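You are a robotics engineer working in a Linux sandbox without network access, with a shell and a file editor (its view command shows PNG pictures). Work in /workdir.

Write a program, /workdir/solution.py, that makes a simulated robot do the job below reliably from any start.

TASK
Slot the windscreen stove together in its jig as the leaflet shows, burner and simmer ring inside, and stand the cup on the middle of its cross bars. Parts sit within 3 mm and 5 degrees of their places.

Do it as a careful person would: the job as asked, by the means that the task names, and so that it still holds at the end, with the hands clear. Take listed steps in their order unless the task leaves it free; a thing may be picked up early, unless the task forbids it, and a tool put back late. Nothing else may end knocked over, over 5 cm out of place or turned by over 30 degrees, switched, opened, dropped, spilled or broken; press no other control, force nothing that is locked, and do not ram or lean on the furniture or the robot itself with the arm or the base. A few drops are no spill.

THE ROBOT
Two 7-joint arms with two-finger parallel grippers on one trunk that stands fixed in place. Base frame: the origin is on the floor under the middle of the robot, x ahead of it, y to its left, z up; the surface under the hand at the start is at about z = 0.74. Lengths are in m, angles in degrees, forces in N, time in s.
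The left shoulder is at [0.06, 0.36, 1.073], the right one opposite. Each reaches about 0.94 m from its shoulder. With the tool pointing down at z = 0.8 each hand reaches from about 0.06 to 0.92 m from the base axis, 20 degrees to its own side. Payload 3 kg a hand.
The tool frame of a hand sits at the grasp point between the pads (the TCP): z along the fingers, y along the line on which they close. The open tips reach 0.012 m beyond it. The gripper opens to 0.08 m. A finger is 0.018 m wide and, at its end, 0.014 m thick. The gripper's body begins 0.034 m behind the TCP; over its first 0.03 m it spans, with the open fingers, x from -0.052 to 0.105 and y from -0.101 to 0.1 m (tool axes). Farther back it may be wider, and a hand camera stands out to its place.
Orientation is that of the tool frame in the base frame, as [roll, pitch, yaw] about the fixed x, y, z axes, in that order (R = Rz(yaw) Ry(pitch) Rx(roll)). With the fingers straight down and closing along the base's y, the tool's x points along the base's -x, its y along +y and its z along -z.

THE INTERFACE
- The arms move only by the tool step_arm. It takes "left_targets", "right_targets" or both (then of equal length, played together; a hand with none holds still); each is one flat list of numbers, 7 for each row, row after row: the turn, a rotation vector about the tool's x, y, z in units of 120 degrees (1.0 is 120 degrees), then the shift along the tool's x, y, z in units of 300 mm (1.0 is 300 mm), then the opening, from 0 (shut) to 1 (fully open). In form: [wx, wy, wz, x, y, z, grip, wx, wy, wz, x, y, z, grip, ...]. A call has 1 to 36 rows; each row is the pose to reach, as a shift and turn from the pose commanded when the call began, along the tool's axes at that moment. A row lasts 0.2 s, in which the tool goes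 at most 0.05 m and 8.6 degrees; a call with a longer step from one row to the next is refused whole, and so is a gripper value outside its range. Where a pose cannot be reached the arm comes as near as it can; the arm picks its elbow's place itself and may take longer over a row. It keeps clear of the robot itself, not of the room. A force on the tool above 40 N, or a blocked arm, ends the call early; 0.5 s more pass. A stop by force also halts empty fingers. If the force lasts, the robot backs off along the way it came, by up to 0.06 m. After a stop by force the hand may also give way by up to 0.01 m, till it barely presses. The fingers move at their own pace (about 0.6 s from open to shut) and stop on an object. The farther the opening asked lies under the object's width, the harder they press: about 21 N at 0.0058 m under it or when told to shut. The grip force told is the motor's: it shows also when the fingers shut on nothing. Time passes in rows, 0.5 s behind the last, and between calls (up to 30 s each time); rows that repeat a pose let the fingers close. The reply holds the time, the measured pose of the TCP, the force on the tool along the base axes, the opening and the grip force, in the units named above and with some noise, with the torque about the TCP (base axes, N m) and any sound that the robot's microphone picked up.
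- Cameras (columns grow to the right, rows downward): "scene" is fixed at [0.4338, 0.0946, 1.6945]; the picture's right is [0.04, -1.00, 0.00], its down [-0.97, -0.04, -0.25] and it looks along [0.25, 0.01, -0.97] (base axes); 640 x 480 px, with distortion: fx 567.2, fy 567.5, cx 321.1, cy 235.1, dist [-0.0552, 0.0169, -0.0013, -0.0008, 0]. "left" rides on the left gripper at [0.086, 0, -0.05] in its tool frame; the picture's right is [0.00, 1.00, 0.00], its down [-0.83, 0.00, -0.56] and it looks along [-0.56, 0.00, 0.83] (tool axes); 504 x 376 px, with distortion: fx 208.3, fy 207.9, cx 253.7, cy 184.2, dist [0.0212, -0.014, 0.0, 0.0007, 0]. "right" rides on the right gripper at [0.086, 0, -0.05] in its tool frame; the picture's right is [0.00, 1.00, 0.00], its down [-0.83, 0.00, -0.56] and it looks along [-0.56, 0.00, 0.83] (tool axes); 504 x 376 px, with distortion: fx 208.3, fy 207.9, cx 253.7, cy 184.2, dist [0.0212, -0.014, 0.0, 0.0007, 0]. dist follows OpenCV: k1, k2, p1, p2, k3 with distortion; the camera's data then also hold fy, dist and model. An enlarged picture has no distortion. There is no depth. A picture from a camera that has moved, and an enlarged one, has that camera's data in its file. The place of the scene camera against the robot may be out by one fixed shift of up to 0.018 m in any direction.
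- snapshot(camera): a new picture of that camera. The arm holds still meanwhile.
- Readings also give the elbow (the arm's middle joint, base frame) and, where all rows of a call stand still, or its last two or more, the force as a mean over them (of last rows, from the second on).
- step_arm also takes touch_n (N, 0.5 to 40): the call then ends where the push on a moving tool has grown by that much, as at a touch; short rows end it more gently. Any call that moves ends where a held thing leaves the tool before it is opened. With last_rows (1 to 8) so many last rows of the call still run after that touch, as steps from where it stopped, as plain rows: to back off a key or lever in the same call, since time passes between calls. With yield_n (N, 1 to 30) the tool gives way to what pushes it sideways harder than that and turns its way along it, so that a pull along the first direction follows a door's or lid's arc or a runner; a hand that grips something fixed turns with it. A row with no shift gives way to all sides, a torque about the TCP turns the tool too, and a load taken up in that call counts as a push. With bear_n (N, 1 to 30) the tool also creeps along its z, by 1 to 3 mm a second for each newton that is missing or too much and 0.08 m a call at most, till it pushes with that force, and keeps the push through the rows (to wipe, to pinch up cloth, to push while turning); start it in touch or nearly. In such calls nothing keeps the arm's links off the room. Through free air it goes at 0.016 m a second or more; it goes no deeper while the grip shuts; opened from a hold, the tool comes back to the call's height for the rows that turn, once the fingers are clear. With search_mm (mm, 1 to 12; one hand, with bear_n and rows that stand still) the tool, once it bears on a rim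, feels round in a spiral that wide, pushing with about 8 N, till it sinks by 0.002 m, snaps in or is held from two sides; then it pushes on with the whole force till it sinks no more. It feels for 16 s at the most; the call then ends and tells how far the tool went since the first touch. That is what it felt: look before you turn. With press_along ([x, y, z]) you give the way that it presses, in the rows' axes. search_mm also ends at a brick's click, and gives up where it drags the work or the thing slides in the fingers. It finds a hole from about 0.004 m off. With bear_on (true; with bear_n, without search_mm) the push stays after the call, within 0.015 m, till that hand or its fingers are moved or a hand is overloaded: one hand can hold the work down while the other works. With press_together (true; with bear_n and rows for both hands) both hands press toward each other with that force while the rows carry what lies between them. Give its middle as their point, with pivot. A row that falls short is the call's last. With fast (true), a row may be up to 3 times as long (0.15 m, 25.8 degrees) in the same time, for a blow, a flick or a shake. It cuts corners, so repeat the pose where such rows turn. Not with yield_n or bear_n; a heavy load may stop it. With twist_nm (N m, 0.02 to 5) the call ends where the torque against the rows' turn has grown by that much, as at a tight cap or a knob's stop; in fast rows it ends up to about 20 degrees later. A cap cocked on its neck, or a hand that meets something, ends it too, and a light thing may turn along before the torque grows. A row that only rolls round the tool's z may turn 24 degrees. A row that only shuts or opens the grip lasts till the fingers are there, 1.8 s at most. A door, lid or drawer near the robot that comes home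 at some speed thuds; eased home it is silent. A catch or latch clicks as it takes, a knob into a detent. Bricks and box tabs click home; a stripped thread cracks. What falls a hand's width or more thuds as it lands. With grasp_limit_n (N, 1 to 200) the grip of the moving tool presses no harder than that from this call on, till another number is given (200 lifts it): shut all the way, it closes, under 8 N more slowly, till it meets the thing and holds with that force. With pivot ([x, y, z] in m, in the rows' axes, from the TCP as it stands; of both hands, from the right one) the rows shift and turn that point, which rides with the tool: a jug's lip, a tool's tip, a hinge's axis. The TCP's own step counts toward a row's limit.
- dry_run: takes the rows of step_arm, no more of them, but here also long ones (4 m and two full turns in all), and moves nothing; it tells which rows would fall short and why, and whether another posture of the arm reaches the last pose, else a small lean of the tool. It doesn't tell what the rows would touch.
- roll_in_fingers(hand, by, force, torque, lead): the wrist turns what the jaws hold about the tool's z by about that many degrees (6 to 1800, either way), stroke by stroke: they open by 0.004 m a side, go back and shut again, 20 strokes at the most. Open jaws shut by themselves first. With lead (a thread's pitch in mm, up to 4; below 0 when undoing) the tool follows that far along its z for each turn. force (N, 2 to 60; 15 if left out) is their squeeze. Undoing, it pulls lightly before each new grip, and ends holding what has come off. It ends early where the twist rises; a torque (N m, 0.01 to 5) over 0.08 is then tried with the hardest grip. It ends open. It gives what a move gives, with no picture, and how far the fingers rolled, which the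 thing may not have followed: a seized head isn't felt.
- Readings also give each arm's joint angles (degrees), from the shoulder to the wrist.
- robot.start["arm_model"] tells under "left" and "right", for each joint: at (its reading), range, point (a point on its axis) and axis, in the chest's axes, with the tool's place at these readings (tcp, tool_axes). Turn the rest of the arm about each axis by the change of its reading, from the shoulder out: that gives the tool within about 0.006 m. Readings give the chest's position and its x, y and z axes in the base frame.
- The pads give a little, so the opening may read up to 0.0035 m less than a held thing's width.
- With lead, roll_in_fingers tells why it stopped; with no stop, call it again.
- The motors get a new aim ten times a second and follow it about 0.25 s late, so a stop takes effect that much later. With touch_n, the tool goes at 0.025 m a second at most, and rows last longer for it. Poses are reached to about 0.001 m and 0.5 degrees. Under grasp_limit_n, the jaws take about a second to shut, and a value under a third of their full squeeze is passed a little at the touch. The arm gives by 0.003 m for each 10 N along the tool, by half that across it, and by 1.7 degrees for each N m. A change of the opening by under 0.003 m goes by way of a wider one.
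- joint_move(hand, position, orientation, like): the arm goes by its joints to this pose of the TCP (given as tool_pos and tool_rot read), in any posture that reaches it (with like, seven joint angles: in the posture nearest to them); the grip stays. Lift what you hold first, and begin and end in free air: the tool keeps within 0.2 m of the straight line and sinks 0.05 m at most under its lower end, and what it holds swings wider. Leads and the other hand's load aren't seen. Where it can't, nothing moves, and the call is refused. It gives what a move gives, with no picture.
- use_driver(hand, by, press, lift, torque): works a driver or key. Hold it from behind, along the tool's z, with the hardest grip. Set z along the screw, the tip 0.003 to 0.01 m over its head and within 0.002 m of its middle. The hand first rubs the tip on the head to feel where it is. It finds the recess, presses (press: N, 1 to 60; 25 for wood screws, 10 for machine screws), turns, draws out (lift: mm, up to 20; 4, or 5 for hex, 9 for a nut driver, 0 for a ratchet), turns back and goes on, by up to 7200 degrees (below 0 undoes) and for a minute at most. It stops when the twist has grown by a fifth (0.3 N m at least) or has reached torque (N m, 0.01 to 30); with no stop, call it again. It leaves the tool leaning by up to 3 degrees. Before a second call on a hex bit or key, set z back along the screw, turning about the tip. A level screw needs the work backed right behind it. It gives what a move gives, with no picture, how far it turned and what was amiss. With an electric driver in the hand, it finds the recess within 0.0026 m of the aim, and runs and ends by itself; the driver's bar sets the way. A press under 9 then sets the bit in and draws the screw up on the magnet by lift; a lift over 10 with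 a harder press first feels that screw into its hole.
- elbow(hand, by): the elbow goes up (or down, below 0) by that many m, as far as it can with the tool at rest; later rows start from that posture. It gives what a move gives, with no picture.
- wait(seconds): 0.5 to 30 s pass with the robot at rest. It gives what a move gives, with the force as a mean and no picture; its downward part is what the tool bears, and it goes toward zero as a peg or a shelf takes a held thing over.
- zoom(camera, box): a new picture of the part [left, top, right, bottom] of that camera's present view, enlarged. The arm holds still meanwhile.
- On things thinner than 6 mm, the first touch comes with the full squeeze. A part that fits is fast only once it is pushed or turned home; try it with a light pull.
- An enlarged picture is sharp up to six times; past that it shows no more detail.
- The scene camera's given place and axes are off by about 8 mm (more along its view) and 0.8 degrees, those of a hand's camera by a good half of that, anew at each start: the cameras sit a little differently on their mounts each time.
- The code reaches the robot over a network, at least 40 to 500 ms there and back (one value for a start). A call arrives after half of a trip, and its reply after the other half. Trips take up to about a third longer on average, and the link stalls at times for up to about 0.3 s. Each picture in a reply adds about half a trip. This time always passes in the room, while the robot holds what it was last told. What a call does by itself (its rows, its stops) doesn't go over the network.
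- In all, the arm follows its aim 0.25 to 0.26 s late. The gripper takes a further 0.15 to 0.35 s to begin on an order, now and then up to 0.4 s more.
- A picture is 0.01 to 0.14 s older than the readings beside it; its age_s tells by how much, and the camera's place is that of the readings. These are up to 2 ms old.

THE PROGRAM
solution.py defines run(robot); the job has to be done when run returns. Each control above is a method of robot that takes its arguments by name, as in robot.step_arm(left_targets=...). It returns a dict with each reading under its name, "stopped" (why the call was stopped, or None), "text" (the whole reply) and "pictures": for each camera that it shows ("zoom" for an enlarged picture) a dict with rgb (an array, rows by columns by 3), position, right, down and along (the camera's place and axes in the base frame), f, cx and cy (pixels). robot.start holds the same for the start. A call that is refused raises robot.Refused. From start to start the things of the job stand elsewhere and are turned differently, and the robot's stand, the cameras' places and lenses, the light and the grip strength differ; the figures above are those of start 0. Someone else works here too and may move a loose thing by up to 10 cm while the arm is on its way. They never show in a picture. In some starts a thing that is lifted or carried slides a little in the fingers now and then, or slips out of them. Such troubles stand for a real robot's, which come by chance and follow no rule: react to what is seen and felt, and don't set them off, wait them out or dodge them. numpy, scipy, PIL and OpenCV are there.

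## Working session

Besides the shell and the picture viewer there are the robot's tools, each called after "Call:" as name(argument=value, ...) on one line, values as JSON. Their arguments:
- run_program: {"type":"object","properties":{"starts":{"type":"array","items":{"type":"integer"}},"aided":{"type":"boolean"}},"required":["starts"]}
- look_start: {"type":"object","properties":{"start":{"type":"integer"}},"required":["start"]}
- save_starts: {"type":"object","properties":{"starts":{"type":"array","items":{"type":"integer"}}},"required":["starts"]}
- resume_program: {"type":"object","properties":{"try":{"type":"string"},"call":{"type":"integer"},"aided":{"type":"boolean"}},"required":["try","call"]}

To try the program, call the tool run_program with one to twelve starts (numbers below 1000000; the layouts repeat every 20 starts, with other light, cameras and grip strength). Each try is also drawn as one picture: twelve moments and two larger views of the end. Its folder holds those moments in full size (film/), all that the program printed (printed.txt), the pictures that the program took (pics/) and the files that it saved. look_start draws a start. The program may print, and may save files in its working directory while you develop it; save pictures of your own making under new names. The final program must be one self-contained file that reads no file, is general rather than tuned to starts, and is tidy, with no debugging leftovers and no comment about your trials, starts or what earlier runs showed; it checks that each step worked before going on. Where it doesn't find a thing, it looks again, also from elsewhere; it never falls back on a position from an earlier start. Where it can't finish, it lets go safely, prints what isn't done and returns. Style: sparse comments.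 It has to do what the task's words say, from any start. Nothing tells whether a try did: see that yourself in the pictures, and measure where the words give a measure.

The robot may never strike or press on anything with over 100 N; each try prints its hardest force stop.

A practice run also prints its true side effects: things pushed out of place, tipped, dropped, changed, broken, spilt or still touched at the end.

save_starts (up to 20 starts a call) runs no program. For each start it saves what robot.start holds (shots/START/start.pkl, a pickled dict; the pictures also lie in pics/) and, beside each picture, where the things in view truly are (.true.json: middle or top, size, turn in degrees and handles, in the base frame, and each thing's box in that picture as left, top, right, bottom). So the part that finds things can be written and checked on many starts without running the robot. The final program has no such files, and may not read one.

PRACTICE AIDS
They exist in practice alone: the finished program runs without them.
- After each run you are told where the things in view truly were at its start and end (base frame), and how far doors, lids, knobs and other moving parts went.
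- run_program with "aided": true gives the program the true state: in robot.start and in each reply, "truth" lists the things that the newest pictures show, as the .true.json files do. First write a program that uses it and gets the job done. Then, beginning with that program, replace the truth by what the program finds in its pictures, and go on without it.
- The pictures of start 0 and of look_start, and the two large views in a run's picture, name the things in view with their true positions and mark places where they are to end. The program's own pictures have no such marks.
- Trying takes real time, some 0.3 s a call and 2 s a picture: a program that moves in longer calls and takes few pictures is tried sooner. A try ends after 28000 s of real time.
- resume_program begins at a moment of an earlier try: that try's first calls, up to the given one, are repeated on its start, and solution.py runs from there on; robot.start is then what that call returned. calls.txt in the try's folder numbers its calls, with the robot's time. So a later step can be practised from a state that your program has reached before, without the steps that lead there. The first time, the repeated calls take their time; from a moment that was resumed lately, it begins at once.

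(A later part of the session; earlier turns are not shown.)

```bash
cd /workdir; cat src/d_arms.py src/e_plan.py
```

```text
# ---------------------------------------------------------------- arms

DOWN = frame(np.diag([-1.0, 1, -1]))
TIP, FULL_WIDTH = 12 * MM, 80 * MM
TRAVEL_Z = BOARD_Z + 0.175
HAND_BODY = [Box(-19, 19, -104, 104, -112, -34), Box(-52, -30, -18, 18, -82, -45), Box(73, 111, -16, 16, -84, -49),
             Box(19, 80, -8, 8, -99, -68), Box(-46, 46, -46, 46, -170, -110)]


def fingers(width):
    w = width / MM / 2
    return [box for s in (-1, 1) for box in (Box(-9, 9, s * w, s * (w + 14), -6, 12),
                                             Box(-11, 11, s * (w + 4), s * (w + 26), -34, -6))]


@functools.lru_cache(64)
def hand_skin(width):
    return np.concatenate([box.skin(4 * MM) for box in fingers(width)] + [box.skin(7 * MM) for box in HAND_BODY])


def tool(p, heading, pitch=0.0):
    """The tool at p, its camera looking toward `heading`, its fingers leaning that way by `pitch`."""
    return shift(*p) @ turn(Z, heading) @ turn(Y, -pitch) @ DOWN


def viewpoint(point, heading, elevation, distance=0.25):
    """A tool pose at travel height or above from which the camera sees the point past the open fingers."""
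    camera, sight = np.array([0.086, 0, -0.05]), turn(Y, -40)[:3, 2]
    T = tool(point, heading, 50 - elevation)
    lowest = (point[2] - TRAVEL_Z - T[2, :3] @ camera) / (T[2, :3] @ sight)
    return T @ shift(*-(camera + sight * max(distance, lowest)))


def lifted(T, z=TRAVEL_Z):
    return shift(z=z - T[2, 3]) @ T if T[2, 3] < z else T


class Link:
    """The robot with its latest readings."""

    def __init__(self, robot):
        self.robot, self.readings = robot, dict(robot.start)

    def call(self, name, **arguments):
        try:
            reply = getattr(self.robot, name)(**arguments)
        except self.robot.Refused as refusal:
            raise Trouble(f'{name} was refused: {refusal}')
        if name != 'dry_run':
            self.readings.update(reply)
        return reply


class Arm:
    """One arm. `aim` is the best guess of the pose last commanded, from which rows count.

    `load` is the part that it holds, `held` that part's pose in the tool's frame and `span` its width in the fingers.
    """

    def __init__(self, link, side):
        self.link, self.side, self.sign = link, side, 1 if side == 'left' else -1
        start = link.robot.start
        chest = frame(np.array(start['chest axes']).T, start['chest position'])
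        self.shoulder = apply(chest, start['arm_model'][side]['point'][1])
        self.aim, self.goal, self.opening = self.pose, self.pose, FULL_WIDTH
        self.lens = View(start['pictures'][side])
        self.mount = inv(self.pose) @ self.lens.T
        self.home = tool(self.shoulder * [1, 1, 0] + [0.3, 0.08 * self.sign, TRAVEL_Z + 0.13], -20 * self.sign)
        self.other = self.load = self.held = self.span = None

    def reading(self, name):
        return np.array(self.link.readings[f'{self.side}_{name}'])

    @property
    def pose(self):
        return frame(Rot.from_euler('xyz', self.reading('tool_rot'), degrees=True).as_matrix(), self.reading('tool_pos'))

    @property
    def width(self):
        return float(self.reading('width'))

    @property
    def holding(self):
        return self.load is not None and max(0.4 * MM, 0.8 * self.span - 2 * MM) < self.width < self.span + 3 * MM

    def coordinates(self, T):
        """Position, lean and heading, the last one unwrapped about the middle of the wrist's range."""
        lean = swing(-Z, T[:3, 2])
        middle = bearing(T[:3, 3] - self.shoulder) - 45 * self.sign
        off = (bearing(-(inv(lean) @ T)[:3, 0]) - middle + 180) % 360 - 180
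        return np.r_[T[:3, 3], untwist(lean)[3:5], middle + off], off

    def strain(self, T):
        """How awkward a pose is for this arm; infinite if it is out of reach."""
        z, out = T[:3, 2], unit((T[:3, 3] - self.shoulder) * [1, 1, 0])
        wrist = T[:3, 3] - 0.207 * z - 0.088 * unit(out - (out @ z) * z)
        stretch, off = np.linalg.norm(wrist - self.shoulder), abs(self.coordinates(T)[1])
        if not 0.22 < stretch < 0.716 or off > 148:
            return np.inf
        return (max(stretch - 0.62, 0.32 - stretch, 0) / 0.07) ** 2 + (off / 130) ** 4

    def path(self, targets, step, angle=8.0):
        poses, last = [], self.aim
        for target in targets:
            a, b = self.coordinates(last)[0], self.coordinates(target)[0]
            turned = abs(b[5] - a[5]) + np.degrees(np.linalg.norm((b - a)[3:5]))
            rows = max(np.linalg.norm((b - a)[:3]) / step, turned / angle)
            if rows > 0.05 or target is targets[-1]:
                for c in np.linspace(a, b, int(rows) + 2)[1:]:
                    poses.append(twist(np.r_[c[:5], 0]) @ turn(Z, c[5]) @ DOWN)
                last = target
        return poses

    def rows(self, poses):
        scale = [np.radians(120)] * 3 + [0.3] * 3
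        return {f'{self.side}_targets': [float(x) for T in poses for x in (
            *np.roll(untwist(inv(self.aim) @ T), 3) / scale, self.opening / FULL_WIDTH)]}

    def make_room(self, targets):
        """Sends the other arm home if it is in the way."""
        there = self.other.pose[:2, 3]
        P = np.array([T[:2, 3] for T in [self.aim] + self.path(targets, 0.05, 360)])
        gaps = np.linalg.norm(P - there, axis=1)
        if np.min((P[:, 1] - there[1]) * self.sign) < 0.1 or gaps.min() < min(0.24, gaps[0] - 0.01):
            self.other.go_home()

    def reaches(self, *targets, alone=False):
        if not alone:
            self.make_room(targets)
        rows = self.rows(self.path(targets, 0.15, 30)[:36])
        verdict = self.link.call('dry_run', **rows)['text']
        if 'other arm' in verdict and not alone:
            self.other.go_home()
            verdict = self.link.call('dry_run', **rows)['text']
        return 'short' not in verdict

    def play(self, poses, **options):
        """Runs through the poses, a row each. Tells why it stopped early, if it did."""
        while poses:
            n = min(36, len(poses), *(i for i, T in enumerate(poses) if apart(self.aim, T)[1] > 165))
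            reply = self.link.call('step_arm', **self.rows(poses[:n]), **options)
            self.goal, poses = poses[n - 1], poses[n:]
            miss = untwist(inv(self.goal) @ self.pose)
            allowed = (3, 1.5) if 'out of reach' in reply['text'] else (12, 5)
            if reply['stopped'] or np.any(np.abs(miss) > np.repeat(allowed, 3) * MM_DEG):
                self.aim = self.goal = self.pose
                return reply['stopped'] or ('the other arm is in the way' if 'other arm' in reply['text'] else 'it fell short')
            self.aim = self.goal @ twist(0.5 * miss)
        return None

    def move(self, *targets, step=0.045, alone=False):
        poses = self.path(targets, step) + [targets[-1]]
        stopped = self.play(poses)
        if stopped and 'other arm' in stopped and not alone and self.other.load is None:
            self.other.go_home()
            done = np.argmin([np.dot(apart(self.aim, T), (1, 0.003)) for T in poses])
            stopped = self.play(self.path(poses[done:], step) + [targets[-1]])
        if stopped:
            raise Trouble(f'the {self.side} arm stopped: {stopped}')

    def feel(self, target, step=4 * MM, force=6, slack=2.5 * MM):
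        """Moves slowly. A touch may end the way by no more than `slack` too early."""
        stopped = self.play(self.path([target], step), touch_n=force)
        if stopped and apart(self.pose, target)[0] > slack:
            raise Trouble(f'the {self.side} hand met something: {stopped}')

    def settle(self, target, lever, within):
        """Aims again until the points of the tool in `lever` are that near where the target wants them."""
        for _ in range(4):
            if np.linalg.norm((apply(self.pose, lever) - apply(target, lever))[:, :2], axis=1).max() < within:
                break
            self.move(target, step=0.01)

    def travel(self, target, level=TRAVEL_Z, step=0.048, alone=False):
        """Up to a level, across and down."""
        if np.allclose(self.goal, target, atol=2e-3) and (self.load or abs(self.width - self.opening) < 0.01):
            return
        stops = [lifted(self.aim, level), lifted(target, level), target]
        if not alone:
            self.make_room(stops)
        self.move(*stops, step=step, alone=alone)

    def go_home(self):
        self.travel(self.home, alone=True)

    def set_opening(self, opening):
        self.opening = float(np.clip(opening, 0, FULL_WIDTH))
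        self.play([self.aim] * 2)

    def withdraw(self):
        """Lets go of anything, backs away along the fingers and goes home."""
        if apart(self.aim, self.home)[0] > 0.01:
            self.set_opening(self.width + 12 * MM)
            self.play(self.path([self.aim @ shift(z=-0.09)], 0.015))
            self.move(lifted(self.aim), alone=True)
        self.opening = FULL_WIDTH
        self.go_home()

    def view(self, picture):
        view = View(picture, self.pose @ self.mount)
        view.arm, view.tool = self, self.pose
        view.hands = [(HAND_BODY[:1] + fingers(self.width), self.pose),
                      (HAND_BODY + fingers(self.other.width), self.other.pose)]
        return view

    def snapshot(self):
        return self.view(self.link.call('snapshot', camera=self.side)['pictures'][self.side])

    def look(self, point, radius):
        """An enlarged picture of what lies within the radius of a point."""
        q = apply(inv(self.pose @ self.mount), point)
        depth, size = max(q[2], 0.02), self.lens.size
        half = size * np.clip(radius * np.linalg.norm(q) / depth ** 2 * self.lens.f[1] / size[1], 1 / 12, 0.49)
        middle = np.clip(q[:2] / depth * self.lens.f + self.lens.c, half, size - half)
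        box = [int(round(x)) for x in (*(middle - half), *(middle + half))]
        return self.view(self.link.call('zoom', camera=self.side, box=box)['pictures']['zoom'])


# ---------------------------------------------------------------- grasps
# A hold lists the tool poses, in the part's frame, that are the same hold. A station rates a hold for an arm
# at one stage of the handling and tells which of these poses suits best. A grasp has one such pose for each station.

OPEN_TO_TAKE, OPEN_TO_LEAVE, APPROACH = 16 * MM, 10 * MM, 50 * MM
MEETING = np.array([0.47, 0, TRAVEL_Z + 0.05])
Hold = collections.namedtuple('Hold', 'cost span alike')
Grasp = collections.namedtuple('Grasp', 'cost arm span tools')


def crowding(T, width, things, leeway=0.0):
    """How tight the room is for the hand at T; infinite if it would touch something."""
    P = hand_skin(min(width, FULL_WIDTH))
    margin = np.interp(P[:, 2], [-0.034, -0.006], [3 * MM, 1 * MM]) - leeway
    P, cost = apply(T, P), 0.0
    for solids, pose in things:
        Q, hand, slack = apply(inv(pose), P), apply(inv(pose), T[:3, 3]), np.inf
        for solid in solids:
            if solid.distance(hand) < 0.19 and solid.distance(Q[::16]).min() < 0.04:
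                slack = min(slack, np.min(solid.distance(Q) - margin))
        if slack < 0:
            return np.inf
        cost += np.exp(-slack / (4 * MM))
    return cost


def gap(P, things, but=()):
    """The least distance from any of the points to any of the things."""
    return min(solid.distance(apply(inv(pose), P)).min() for solids, pose in things for solid in solids if solid not in but)


def pinch(part, x, z, pitch, cost):
    """The hold across a part's thickness or diameter with the fingertips at (x, z)."""
    T = tool((x, 0, z), 0, pitch) @ shift(z=-TIP)
    return Hold(cost, part.width, [S @ T for S in part.turns])


def top_holds(part):
    """Holds from above, with which a part can be built in."""
    plate = isinstance(part, Plate)
    offsets = [(x, abs(x) / 25 + (x == 0) * 9 * part.crossed) for x in (0, 16, -16, 29, -29)] if plate else [(0, 0)]
    pitches = [0] + [p * sign for p in (8, 15, 21, 26, 31) + (() if plate else (37, 44, 52)) for sign in (1, -1)]
    return [pinch(part, x * MM, part.height - part.depth * share, pitch, cost + (pitch / 22) ** 2 + 6 * (1 - share))
            for (x, cost), pitch, share in itertools.product(offsets, pitches, (1, 0.8, 0.62, 0.45))]


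def side_holds(part):
    """Holds from below and from the sides, for a part that has fallen over."""
    holds = [Hold(cost, span, [part.flip @ T for T in alike]) for cost, span, alike in top_holds(part)]
    for pitch, sign in itertools.product(range(45, 136, 15), (1, -1)):
        if isinstance(part, Round):
            holds.append(pinch(part, sign * 8 * MM, part.height / 2, sign * pitch, 1))
        else:
            holds += [pinch(part, -sign * 33 * MM, z, sign * pitch, 1.5) for z in np.linspace(0, part.height, 5)[1:4]]
    return holds


def edge_holds(part):
    """Holds on both long edges of a plate as it lies."""
    if isinstance(part, Round) or abs(part.pose[2, 1]) < 0.4:
        return []
    holds, length, normal = [], part.pose[:3, 0], part.pose[:3, 1] * np.sign(part.pose[2, 1])
    level = unit(Z - (Z @ length) * length)
    slope = between(level, normal)
    for follow, x, pitch, deep, sign in itertools.product((0, 0.5, 1) if slope > 4 else (0,), (0, 18, -18, 30, -30, 41, -41),
                                                          (0, 10, -10, 20, -20, 30, -30), (5, 1.5, -1.2), (1, -1)):
        up, skew = unit(level * (1 - follow) + normal * follow), np.radians(slope * (1 - follow))
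        if skew < 0.45:
            tip = apply(part.pose, part.middle + X * x * MM) - up * (part.height / 2 * np.sin(skew) + deep * MM)
            T = frame(np.array([length * sign, np.cross(length * sign, up), -up]).T, tip) @ turn(Y, pitch)
            T = frame(p=up * 9 * MM * abs(np.sin(np.radians(pitch)))) @ T @ shift(z=-TIP)
            cost = 1 + abs(abs(x) - 30) / 25 + (pitch / 14) ** 2 + (5 - deep) / 6 + 3 * skew
            holds.append(Hold(cost, part.height * np.cos(skew), [inv(part.pose) @ T]))
    return holds


def presses(part):
    """Shut fingers set on a part as it lies."""
    spots = [apply(part.pose, part.middle + X * x * MM) + Z * MM for x in (0, 25, -25, 42, -42)]
    if isinstance(part, Round):
        spots = [np.r_[part.centre[:2], apply(part.pose, part.points)[:, 2].max()]]
    return [Hold(np.linalg.norm(spot - spots[0]) / 0.03 + (pitch / 22) ** 2, 0,
                 [inv(part.pose) @ tool(spot + Z * 6 * MM, heading, pitch) @ shift(z=-TIP)])
            for spot, pitch, heading in itertools.product(spots, (0, 14, -14, 27, -27), range(0, 360, 20))]


def at_rest(pose, things, room, part=None, leeway=0.0):
    """The station at which a part lies at a pose, with the fingers that much wider than the hold."""
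    around = things + ([(part.solids, pose)] if part else [])

    def rate(arm, hold):
        best, width = (np.inf, None), hold.span + room
        tools = [(pose @ T, T) for T in hold.alike if (pose @ T)[2, 2] < -0.45]
        for strain, i in sorted((max(arm.strain(W), arm.strain(lifted(W))), i) for i, (W, _) in enumerate(tools)):
            if strain >= best[0] - 0.3:
                break
            W, T = tools[i]
            cost = crowding(W, width, around, leeway)
            if strain + cost < best[0]:
                cost = max(cost, crowding(W @ shift(z=-0.03), width, around, leeway),
                           crowding(shift(z=0.03) @ W, width, things, leeway))
            best = (strain + cost, T) if strain + cost < best[0] else best
        return best
    return rate


def meetings(giver, mine, theirs):
    """Poses in mid-air, with their costs and the best first, at which two hands can both hold a part."""
    across, middle, found = unit(theirs[:3, 2] - mine[:3, 2]), (mine[:3, 3] + theirs[:3, 3]) / 2, []
    lined_up = swing(across, Y * giver.sign) @ shift(*-middle)
    for azimuth, roll in itertools.product((0, 25, -25), range(0, 360, 20)):
        pose = shift(*MEETING) @ turn(Z, azimuth) @ turn(Y, roll) @ lined_up
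        A, B = pose @ mine, pose @ theirs
        if max(A[2, 2], B[2, 2]) < 0.05:
            found.append((giver.strain(A) + giver.other.strain(B) + A[2, 2] + B[2, 2] + 2 + abs(azimuth) / 60, pose))
    return sorted((f for f in found if np.isfinite(f[0])), key=lambda f: f[0])


def in_hand(part, grip, span):
    """The station at which the other hand, at `grip`, has the part."""
    giver = [(HAND_BODY + fingers(min(span + OPEN_TO_TAKE, FULL_WIDTH)), grip @ shift(z=-back)) for back in (0, 0.03)]

    def rate(arm, hold):
        width, free = hold.span + OPEN_TO_TAKE, []
        for T in hold.alike:
            if between(T[:3, 2], grip[:3, 2]) > 60 and np.isfinite(crowding(T, width, [(part.solids, np.eye(4))])):
                cost = crowding(T, width, giver, -3 * MM)
                if np.isfinite(cost):
                    free.append((2 * max(cost, crowding(T @ shift(z=-0.03), width, giver, -3 * MM)), T))
        rated = [(cost + meeting, T) for cost, T in sorted(free, key=lambda f: f[0])[:4]
                 for meeting, _ in meetings(arm.other, grip, T)[:1]]
        return min(rated, key=lambda r: r[0], default=(np.inf, None))
    return rate


def plan(holds, arms, *stations):
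    """The grasps that work at all stations, best first."""
    tie = itertools.count()
    queue = sorted((hold.cost, next(tie), arm, hold, []) for hold in holds for arm in arms)
    while queue:
        cost, _, arm, hold, tools = heapq.heappop(queue)
        if len(tools) == len(stations):
            yield Grasp(cost, arm, hold.span, tools)
            continue
        extra, T = stations[len(tools)](arm, hold)
        if np.isfinite(extra):
            heapq.heappush(queue, (cost + extra, next(tie), arm, hold, tools + [T]))


def passing(giver, part, grip, span, put, again=True):
    """The other hand's grasp of a held part: one that suits the station `put`, or one from which to pass it back."""
    station = in_hand(part, grip, span)
    grasp = next(plan(top_holds(part), [giver.other], put, station), None)
    if grasp is None and again:
        for spare in itertools.islice(plan(side_holds(part), [giver.other], station), 8):
            back = passing(giver.other, part, spare.tools[-1], spare.span, put, False)
            if back:
                return spare._replace(cost=spare.cost + back.cost)
    return grasp


def levelled(part, T, steep=0.6):
    """A part at T, turned about its middle by the least that lets it rest on a level."""
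    axis = T[:3, 1 if isinstance(part, Plate) else 2]
    rest = Z * np.copysign(1, axis[2]) if abs(axis[2]) >= steep else unit(axis * [1, 1, 0])
    return turned_about(apply(T, part.middle), swing(axis, rest)) @ T


def squeezed(part, held, span):
    """A part's pose in the tool's frame once the fingers have lined it up."""
    for axis in (2,) if isinstance(part, Round) else (0,) if span > 0.01 else (0, 2):
        held = swing(held[:3, axis], unit(held[:3, axis] * [1, 0, 1])) @ held
    return shift(y=-apply(held, part.middle)[1]) @ held
```

```bash
cd /workdir; cat src/f_scene.py src/g_hands.py
```

```text
# ---------------------------------------------------------------- finding things

class Bench:
    """What is known of the board and the parts, and the ways to find it out."""
    SEEN, SURE = 0.52, 0.68
    NEAR, WIDE = 0.035, 0.15

    def __init__(self, robot):
        self.link = Link(robot)
        self.arms = left, right = Arm(self.link, 'left'), Arm(self.link, 'right')
        left.other, right.other = right, left
        self.kit = make_kit()
        self.board, self.setbacks, self.chance = None, 0, np.random.default_rng(0)
        self.overviews = [View(picture) for picture in robot.start['pictures'].values()]

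    def screens(self, *without):
        """What may hide a part."""
        parts = [(p.solids, p.pose) for p in self.kit if p.pose is not None and p not in without]
        return [([BOARD] + RACK_BLOCKS + JIG, self.board), (FLOOR, self.board)] + parts

    @property
    def backdrop(self):
        return [([LEAFLET] + BACK_ROW, self.board)]

    def obstacles(self, *without):
        return [([TABLE], self.board)] + self.backdrop + self.screens(*without)

    def surveys(self):
        """Ever more wide pictures of the table: first from where the cameras are."""
        def pictures():
            scene = self.link.call('snapshot', camera='scene')['pictures']['scene']
            return [arm.snapshot() for arm in self.arms] + [View(scene)]

        yield pictures()
        for x, y, heading in ((0.5, 0.2, 0), (0.35, 0.25, 0), (0.6, 0.4, -70), (0.45, 0.25, 60)):
            for arm in self.arms:
                arm.travel(tool((x, y * arm.sign, TRAVEL_Z + 0.12), heading * arm.sign, -10))
            yield pictures()

    def find_board(self):
        first = [View(self.link.robot.start['pictures'][arm.side]) for arm in self.arms]
        for views in itertools.chain([first], self.surveys()):
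            self.board, match = match_board(views[:2])
            if match > 0.4 and self.calibrate():
                for part in self.kit:
                    if isinstance(part, Plate):
                        part.pose = self.board @ part.rack
                        part.whereabouts = part.centre
                return
        raise Trouble('the jig was not found')

    def calibrate(self):
        """Finds the board's pose and the mounts of both hand cameras from views all round the jig."""
        fits, spread = [], (9, 9, 4, 1, 1, 2.5)
        for arm in self.arms:
            for heading, elevation, distance in ((35, 40, 0.25), (-10, 58, 0.25), (-95, 44, 0.25), (-50, 32, 0.42)):
                centre = self.board[:3, 3]
                stand = viewpoint(centre, heading * arm.sign, elevation, distance)
                if np.isfinite(arm.strain(stand)):
                    arm.travel(stand)
                    fit = Fit([arm.look(centre, 0.085)], FLOOR + JIG, self.board, spread)
                    if fit.score > self.SEEN and not any(f.score > self.SEEN for f in fits):
                        self.board, spread = shift(*fit.T[:2, 3], BOARD_Z) @ turn(Z, bearing(fit.T[:3, 0])), (5, 5, 4, 1, 1, 1)
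                    fits.append(fit)
        views = [fit.views[0] for fit in fits]
        board, mounts = self.board, {arm: arm.mount for arm in self.arms}
        scale = np.array([[20, 20, 3, 0.03, 0.03, 5]] + [[3, 3, 3, 0.4, 0.4, 0.4]] * 2) * MM_DEG

        def poses(x):
            B, *M = (twist(v) for v in x.reshape(3, 6) * scale)
            return board @ B, {arm: mounts[arm] @ m for arm, m in zip(self.arms, M)}

        def residuals(x):
            B, M = poses(x)
            return np.concatenate([x] + [W @ untwist(seen @ inv(view.tool @ M[view.arm]) @ B) for view, seen, W in found])

        for last in (False, True):
            noise = np.diag((np.array([0.1, 0.1, 0.1, 0.05, 0.05, 0.05]) * MM_DEG) ** 2)
            found = [(fit.views[0], inv(fit.T) @ fit.views[0].T, np.linalg.inv(np.linalg.cholesky(fit.covariance + noise)))
                     for fit in fits if fit.score > self.SEEN]
            if any(sum(view.arm is arm for view, _, _ in found) < 3 for arm in self.arms):
                return False
            self.board, fitted = poses(least_squares(residuals, np.zeros(18), loss='cauchy', f_scale=3).x)
            for view in views:
                view.T = view.tool @ fitted[view.arm]
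            if not last:
                fits = [Fit([view], FLOOR + JIG, self.board, (2, 2, 2, 0.6, 0.6, 0.6)) for view in views]
        for arm in self.arms:
            arm.mount = fitted[arm]
        return True

    def sightings(self, part, view):
        """Places at which patches of its colour suggest a round part, each with a cost."""
        foot, found = BOARD_Z - BOARD_THICK / 2, []
        level = foot + part.paint[:, 2].mean()
        for middle, area in sorted(view.blobs(part.colour), key=lambda blob: -blob[1])[:25]:
            centre = spot = view.on_plane(middle, level)
            x, y, _ = apply(inv(self.board), spot)
            if not -0.5 < x < 0.28 or abs(y) > 0.7:
                continue
            for _ in range(3):
                uv, weights = painted(part, shift(*centre[:2], foot), view)
                if len(uv) < 5:
                    break
                centre = centre + spot - view.on_plane(np.average(uv, 0, weights), level)
            else:
                depth = (centre - view.eye) @ view.T[:3, 2]
                expected = weights.sum() * 7e-4 * view.f.prod() * np.linalg.norm(centre - view.eye) / depth ** 3
                ratio = np.log(area / expected)
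                if -2.5 < ratio < 1.2:
                    cost = abs(ratio) + 2 * (x > 0.18) + 1.5 * self.taken(part, centre, 0.035)
                    found.append((cost, np.r_[centre[:2], foot] + part.middle))
        return found

    def taken(self, part, point, radius):
        """Whether another part is known to be at a point."""
        return any(p is not part and p.pose is not None and np.linalg.norm(p.centre - point) < radius for p in self.kit)

    def guesses(self, part):
        """Places to search for a part, with their radii: where it was, where its colour shows, and all over the table."""
        if part.pose is not None:
            yield part.centre, self.NEAR
        known, tried = part.whereabouts is not None, []
        last = np.r_[(part.whereabouts if known else self.board[:3, 3])[:2], BOARD_Z]
        grid = apply(self.board, [(x, y, 0) for x in (-0.27, -0.1, 0.07) for y in np.linspace(-0.51, 0.51, 7)])
        places = [last] * 2 * known + sorted(grid, key=lambda place: np.linalg.norm(place - last))
        surveys = itertools.chain([self.overviews] * (not known), self.surveys()) if isinstance(part, Round) else ()
        for place, views in itertools.zip_longest(places, surveys, fillvalue=()):
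            found, fresh = [s for view in views for s in self.sightings(part, view)], 0
            for _, centre in sorted(found, key=lambda s: s[0] + known * np.linalg.norm(s[1] - last) / 0.15):
                if fresh < 2 and all(np.linalg.norm(centre - old) > 0.025 for old in tried):
                    fresh += 1
                    tried.append(centre)
                    yield centre, self.NEAR
            yield place, self.WIDE

    def stands(self, part, centre, radius, expected):
        """An arm and those of its poses that show a place well from different sides."""
        wide, screens = radius > self.NEAR, self.screens(part)
        P = centre + np.r_[circle(12), circle(24) * 2] * radius * 0.35 + Z * 5 * MM
        if expected:
            P = apply(expected[0], part.points[::len(part.points) // 60] * 0.9 + part.middle * 0.1)
        best = (np.inf, None, [])
        for arm in self.arms:
            options = []
            for heading, elevation in itertools.product(range(-100, 101, 20), (34, 46, 58, 70)):
                stand = viewpoint(centre, heading, elevation, max(0.25, 2.6 * radius))
                cost = 0.5 * arm.strain(stand) + abs(elevation - (60 if wide else 46)) / 40 + abs(heading) / 200
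                cost += 8 * np.linalg.norm(centre - arm.shoulder) + self.chance.random() * (wide or self.setbacks > 0)
                if np.isfinite(cost):
                    eye = (stand @ arm.mount)[:3, 3]
                    cost += 5 * (1 - unhidden(P, eye, screens).mean())
                    if expected and isinstance(part, Plate):
                        cost += 2 * (1 - abs(unit(eye - centre) @ expected[0][:3, 1]))
                    options.append((cost, heading, stand))
            for some in itertools.combinations(options, 2 + wide):
                cost = sum(o[0] for o in some) + sum(abs(b[1] - a[1] - 80) / 30 for a, b in zip(some, some[1:]))
                if cost / len(some) < best[0]:
                    order = 1 if apart(some[0][2], arm.aim)[1] < apart(some[-1][2], arm.aim)[1] else -1
                    best = (cost / len(some), arm, [o[2] for o in some[::order]])
        return best[1:]

    def study(self, part, centre, radius, expected=()):
        """The part's pose, if a look from several sides shows it at an expected pose or within the radius of a place."""
        arm, stands = self.stands(part, centre, radius, expected)
        views, others = [], self.screens(part)
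        for stand in stands:
            with contextlib.suppress(Trouble):
                arm.travel(stand)
            views.append(arm.look(centre, max(part.reach + 0.024, 1.1 * radius)))
        if not views:
            return None

        def fits(starts, sigma):
            for T in starts:
                fit = Fit(views, part.solids, T, sigma, T @ shift(*part.middle), others)
                paint = paint_match(part, fit.T, views, others) if isinstance(part, Round) else None
                if fit.score > self.SEEN and (paint is None or paint > 0.12):
                    if not self.taken(part, apply(fit.T, part.middle), 8 * MM):
                        yield fit

        found = list(fits(expected, (3, 1.2, 1, 2.5, 1, 1) if isinstance(part, Plate) else (3, 3, 2, 4, 4, 0)))
        if all(fit.score < self.SURE for fit in found):
            starts = search(part, scatter(part, centre, radius), views, others, self.backdrop)
            found += fits(starts + [T @ part.flip for T in starts], (2, 2, 2, 3, 3, 2 * isinstance(part, Plate)))
        return max(found, key=lambda fit: fit.merit).T if found else None

    def find(self, part, patience=None):
        """Looks for a part in at most that many places. Tells whether it was found."""
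        for k, (centre, radius) in enumerate(itertools.islice(self.guesses(part), patience)):
            T = self.study(part, centre, radius, [part.pose] if k == 0 and part.pose is not None else [])
            if T is not None and radius > self.NEAR:
                T = self.study(part, apply(T, part.middle), self.NEAR, [T, T @ part.flip])
            if T is not None:
                part.pose = T
                part.whereabouts = part.centre
                return True
        return False


# ---------------------------------------------------------------- handling

class Hands(Bench):
    """The ways to take, carry, pass on and set down a part."""

    def first_in_reach(self, grasps, *poses):
        """The first grasp for which the arm says that it reaches the part at these poses."""
        for grasp in itertools.islice(grasps, 14):
            tools = [pose @ T for pose, T in zip(poses, grasp.tools)]
            if grasp.arm.reaches(*[W for T in tools for W in (lifted(T), T, lifted(T))]):
                return grasp
        return None

    def approach(self, arm, target):
        """Travels to a pose; below the tops of the parts the hand goes by touch."""
        lowest = apply(target, hand_skin(arm.opening))[:, 2].min()
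        clear = lifted(target, target[2, 3] + BOARD_Z + 0.07 - lowest)
        arm.travel(clear)
        if clear is not target:
            arm.feel(target, 5 * MM)

    def grip(self, arm, part, pose, span):
        """Shuts the fingers on a part that is at a pose."""
        held = squeezed(part, inv(arm.pose) @ pose, span)
        arm.set_opening(0)
        arm.load, arm.held, arm.span = part, held, span
        if not arm.holding:
            arm.load = None
            raise Trouble(f'the fingers missed the {part.name}')

    def pick(self, part, grasp):
        arm, target = grasp.arm, part.pose @ grasp.tools[0]
        arm.opening = min(grasp.span + OPEN_TO_TAKE, FULL_WIDTH)
        self.approach(arm, target @ shift(z=-APPROACH))
        view = arm.look(part.centre, part.reach)
        if Fit([view], part.solids, part.pose, (1, 1, 1, 1.5, 1, 0.5), others=self.screens(part)).score < 0.4:
            raise Trouble(f'the {part.name} is no longer where it was')
        part.misses += 1
        if grasp.span == part.width:
            arm.feel(target)
            arm.settle(target, np.zeros((1, 3)), 1.2 * MM)
        else:
            # The edges of a lying plate are caught with the fingertips on whatever it lies on.
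            arm.feel(target @ shift(z=-6 * MM))
            arm.feel(target @ shift(z=5 * MM), 0.7 * MM, force=3, slack=8 * MM)
        self.grip(arm, part, part.pose, grasp.span)
        part.pose = None
        arm.feel(shift(z=0.016) @ arm.aim, force=15)
        part.misses = 0

    def carry(self, arm, target):
        """Takes the load across, just high enough to clear everything should it slide to the fingertips."""
        load, hand = apply(arm.held, arm.load.points), hand_skin(arm.span)
        hangs = max(max(arm.load.depth - (load @ T[2, :3]).min(), -(hand @ T[2, :3]).min()) for T in (arm.aim, target))
        far = np.linalg.norm((target - arm.aim)[:2, 3]) > 0.04 or apart(target, arm.aim)[1] > 20
        arm.travel(target, max(target[2, 3], far * (BOARD_Z + 0.076 + hangs)), step=0.035)

    def watch(self, arm, point):
        """Sets the other arm where its camera sees a place from the side."""
        watcher, sides = arm.other, collections.deque([(52, 0.43), (72, 0.46), (35, 0.5), (90, 0.48)])
        sides.rotate(-(self.setbacks // 2 % 2))
        stands = [viewpoint(point + Z * 0.07, heading * arm.sign, 32, distance) for heading, distance in sides]
        if not any(np.allclose(watcher.goal, stand, atol=2e-3) for stand in stands):
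            within = (S for S in stands if np.isfinite(watcher.strain(S)) and watcher.reaches(S, alone=True))
            watcher.travel(next(within, watcher.home), alone=True)

    def both_views(self, part, T, around=0.01):
        """The part from both hands; while the floor plate lies open, the views are lined up on it."""
        views = [arm.look(apply(T, part.middle), part.reach + around) for arm in self.arms]
        if not any(p.placed and isinstance(p, Plate) for p in self.kit):
            others = self.screens(part)[2:] + [(part.solids, T)]
            for view in views:
                fit = Fit([view], FLOOR, self.board, (0.4, 0.4, 0.4, 0.1, 0.1, 0.1), view.T, others)
                if fit.score > 0.65 and fit.count > 80:
                    view.T = self.board @ inv(fit.T) @ view.T
        return views

    def measure(self, arm):
        """Finds how the load sits in the fingers. Tells whether that is much as was thought."""
        part, before, others = arm.load, arm.held, self.screens()

        def fit(held, spread):
            sigma = (spread, 0.5, spread, 0.7 if arm.span == part.width else 3, 1.5 * spread, 0.5)
            return Fit(views, part.solids, arm.pose @ held, sigma, arm.pose, others)

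        if not arm.holding:
            raise Trouble(f'the {part.name} has slipped out of the fingers')
        views = self.both_views(part, arm.pose @ before)
        best = fit(before, 2)
        if best.score < self.SURE:
            views, n = self.both_views(part, shift(z=-0.012) @ arm.pose @ before, 0.03), 40000
            moves = self.chance.normal(size=(n, 6)) * [8, 0.5, 8, 2, 35, 1] * MM_DEG * self.chance.choice([0.2, 1], (n, 1))
            pool = arm.pose @ twist(moves) @ before @ shift(*part.middle)
            pool[:, 2, 3] -= self.chance.uniform(0, part.depth, n)
            slid = [min((inv(arm.pose) @ T @ S for S in part.turns), key=lambda held: apart(held, before)[1])
                    for T in search(part, pool, views, others)]
            best = max((fit(squeezed(part, held, arm.span), 2.5) for held in [before] + slid), key=lambda f: f.merit)
        if best.score < self.SEEN:
            raise Trouble(f'the {part.name} is not seen in the fingers')
        arm.held = inv(arm.pose) @ best.T
        return np.all(np.less(part.change(before, arm.held), (5 * MM, 6)))

    def hand_over(self, giver, goal):
        """Passes the load to the other hand in mid-air."""
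        part, taker = giver.load, giver.other
        put = at_rest(goal, self.obstacles(), OPEN_TO_LEAVE, part)
        for _ in range(3):
            grasp = passing(giver, part, inv(giver.held), giver.span, put)
            taker.go_home()
            for _, pose in meetings(giver, inv(giver.held), grasp.tools[-1])[:10] if grasp else ():
                way = [pose @ grasp.tools[-1] @ shift(z=-back) for back in (0.17, 0.1, 0)]
                if giver.reaches(lifted(giver.aim), pose @ inv(giver.held), alone=True):
                    self.carry(giver, pose @ inv(giver.held))
                    if taker.reaches(*way, alone=True):
                        break
            else:
                raise Trouble(f'the {part.name} cannot be passed to the other hand')
            taker.opening = min(grasp.span + OPEN_TO_TAKE + 6 * MM, FULL_WIDTH)
            taker.move(*way[:2], alone=True)
            if self.measure(giver):
                break
            taker.move(way[0], alone=True)
        else:
            raise Trouble(f'the {part.name} keeps sliding in the fingers')
        pose = giver.pose @ giver.held
        target = pose @ grasp.tools[-1]
        taker.move(target @ shift(z=-APPROACH), step=0.02, alone=True)
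        taker.feel(target, force=5)
        taker.settle(target, np.array([X, -X]) * 0.02, 0.8 * MM)
        self.grip(taker, part, pose, grasp.span)
        giver.load = None
        giver.withdraw()
        return taker

    def suits(self, arm, goal):
        """The turn of the goal at which the arm can set its load down as it holds it, if there is one."""
        put = at_rest(goal, self.obstacles(), OPEN_TO_LEAVE, leeway=2 * MM)
        holds = [Hold(0, arm.span, [S @ inv(arm.held)]) for S in arm.load.turns]
        grasp = self.first_in_reach(plan(holds, [arm], put), goal)
        return grasp and goal @ grasp.tools[0] @ arm.held

    def lower(self, arm, place, entry, sinks):
        """Lowers the load by touch, from over `entry` into its place. Tells how far it stays above that."""
        sinks /= MM
        heights = np.r_[np.arange(sinks + 3, max(sinks - 5, 4), -1.2), np.arange(sinks - 5, 4, -3.5), np.arange(3, -3, -0.8)]
        arm.play([frame(p=entry * np.clip(h / max(sinks, 1), 0, 1) + Z * h * MM) @ place @ inv(arm.held) for h in heights],
                 touch_n=6)
        if not arm.holding:
            raise Trouble(f'the {arm.load.name} has slipped out of the fingers')
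        return (arm.pose @ arm.held)[2, 3] - place[2, 3]

    def let_go(self, arm, room=OPEN_TO_LEAVE):
        part, arm.load = arm.load, None
        part.pose = arm.pose @ arm.held
        part.whereabouts = part.centre
        arm.set_opening(arm.span + room)
        arm.move(shift(z=0.04) @ arm.aim, step=0.012)
        arm.opening = FULL_WIDTH
        arm.move(lifted(arm.aim))

    def put(self, arm, goal, site, entry=np.zeros(3), sinks=0.0):
        """Sets the load down at its goal while the other hand watches the site. Tells which arm did it."""
        part, place = arm.load, None
        nudges = [np.zeros(3)] * 2 + list(circle(4) * 1.2 * MM)

        def over(height):
            return frame(p=entry + nudges[0] + Z * (sinks + height)) @ place @ inv(arm.held)

        for _ in range(12):
            if place is None:
                place = self.suits(arm, goal)
                if place is None:
                    arm = self.hand_over(arm, goal)
                    continue
                self.carry(arm, over(max(part.depth + 6 * MM, 0.026)))
            self.watch(arm, site)
            if not self.measure(arm):
                place = None
                continue
            arm.move(over(5 * MM), step=0.01)
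            arm.settle(over(5 * MM), apply(arm.held, part.feet), 0.7 * MM)
            if abs(self.lower(arm, place, entry + nudges[0], sinks)) < 2.2 * MM:
                self.let_go(arm)
                return arm
            arm.move(shift(z=over(0.015)[2, 3] - arm.pose[2, 3]) @ arm.pose, step=8 * MM)
            if len(nudges) == 1:
                break
            nudges.pop(0)
        raise Trouble(f'the {part.name} does not go in')

    def free_spots(self, *without):
        """Level places on the board, the farthest from the parts first."""
        others = np.concatenate([apply(p.pose, p.points[::8]) for p in self.kit if p.pose is not None and p not in without])
        spots = [self.board @ shift(x, y) for x in (-0.095, -0.06) for y in np.arange(-0.21, 0.22, 0.035) if abs(y) > 0.13]
        return sorted(spots, key=lambda T: -np.linalg.norm(others - T[:3, 3], axis=1).min())

    def lay_down(self, arm):
        """Sets the load down by touch on a free part of the board."""
        for spot in self.free_spots():
            T = tool(spot[:3, 3] + Z * 0.19, bearing(spot[:3, 3] - arm.shoulder))
            above = levelled(arm.load, T @ arm.held) @ inv(arm.held)
            below = shift(z=BOARD_Z - 2 * MM - above[2, 3]) @ above
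            if np.isfinite(arm.strain(below)) and arm.reaches(lifted(arm.aim), above, below):
                arm.travel(above, step=0.03)
                arm.play(arm.path([below], 3 * MM), touch_n=4)
                return self.let_go(arm, 0.03)
        raise Trouble(f'there is no place to set the {arm.load.name} down')

    def clearings(self, part):
        """Level poses to which a part can be drawn in a straight line, the best first."""
        things, found = self.obstacles(part), []
        lying = levelled(part, part.pose, 0 if isinstance(part, Plate) else 0.6)
        P = apply(part.pose, part.points[::2]) + Z * MM
        touching = min(gap(P, things), 0) - 0.5 * MM
        for way in circle(16):
            for distance in np.arange(0.004, 0.15, 0.004):
                if gap(P + way * distance, things) < touching:
                    break
                T = shift(*way * distance) @ lying
                on_board = np.all(np.abs(apply(inv(self.board) @ T, part.middle))[:2] < BOARD.hi[:2] - 0.012)
                T[2, 3] += self.board[2, 3] - BOARD_THICK * (not on_board) - apply(T, part.points)[:, 2].min()
                room = gap(apply(T, part.points[::6]), things, [TABLE] + [BOARD] * int(on_board))
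                if room > 3 * MM and distance > 0.015:
                    centre = apply(T, part.middle)
                    strain = min(arm.strain(tool(centre, bearing(centre - arm.shoulder))) for arm in self.arms)
                    found.append((distance / 0.05 + 5 * np.exp(-room / 0.014) + min(strain, 4), T))
        return [T for _, T in sorted(found, key=lambda f: f[0])]

    def drag(self, part):
        """Draws a part that cannot be grasped as it lies to a clear place, under the shut fingers."""
        things = self.obstacles(part)
        for T in self.clearings(part)[:40:4]:
            way = apply(T, part.middle) - part.centre
            poses = part.pose, shift(*way) @ part.pose
            grasp = self.first_in_reach(plan(presses(part), self.arms, *(at_rest(P, things, 0) for P in poses)), *poses)
            if grasp:
                break
        else:
            raise Trouble(f'there is no way to take the {part.name}')
        arm, start = grasp.arm, part.pose @ grasp.tools[0]
        arm.opening = 0
        self.approach(arm, shift(z=0.03) @ start)
        arm.play(arm.path([shift(z=-0.016) @ start], 1.5 * MM), touch_n=3)
        rows = arm.path([shift(*way[:2]) @ arm.aim], max(3 * MM, np.linalg.norm(way) / 34))
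        arm.play(rows, bear_n=5, press_along=[float(x) for x in -arm.aim[2, :3]])
        arm.aim = arm.pose
        part.pose, part.whereabouts, part.misses = T, apply(T, part.middle), 0
        arm.move(lifted(arm.aim), step=0.03)
        arm.opening = FULL_WIDTH
```

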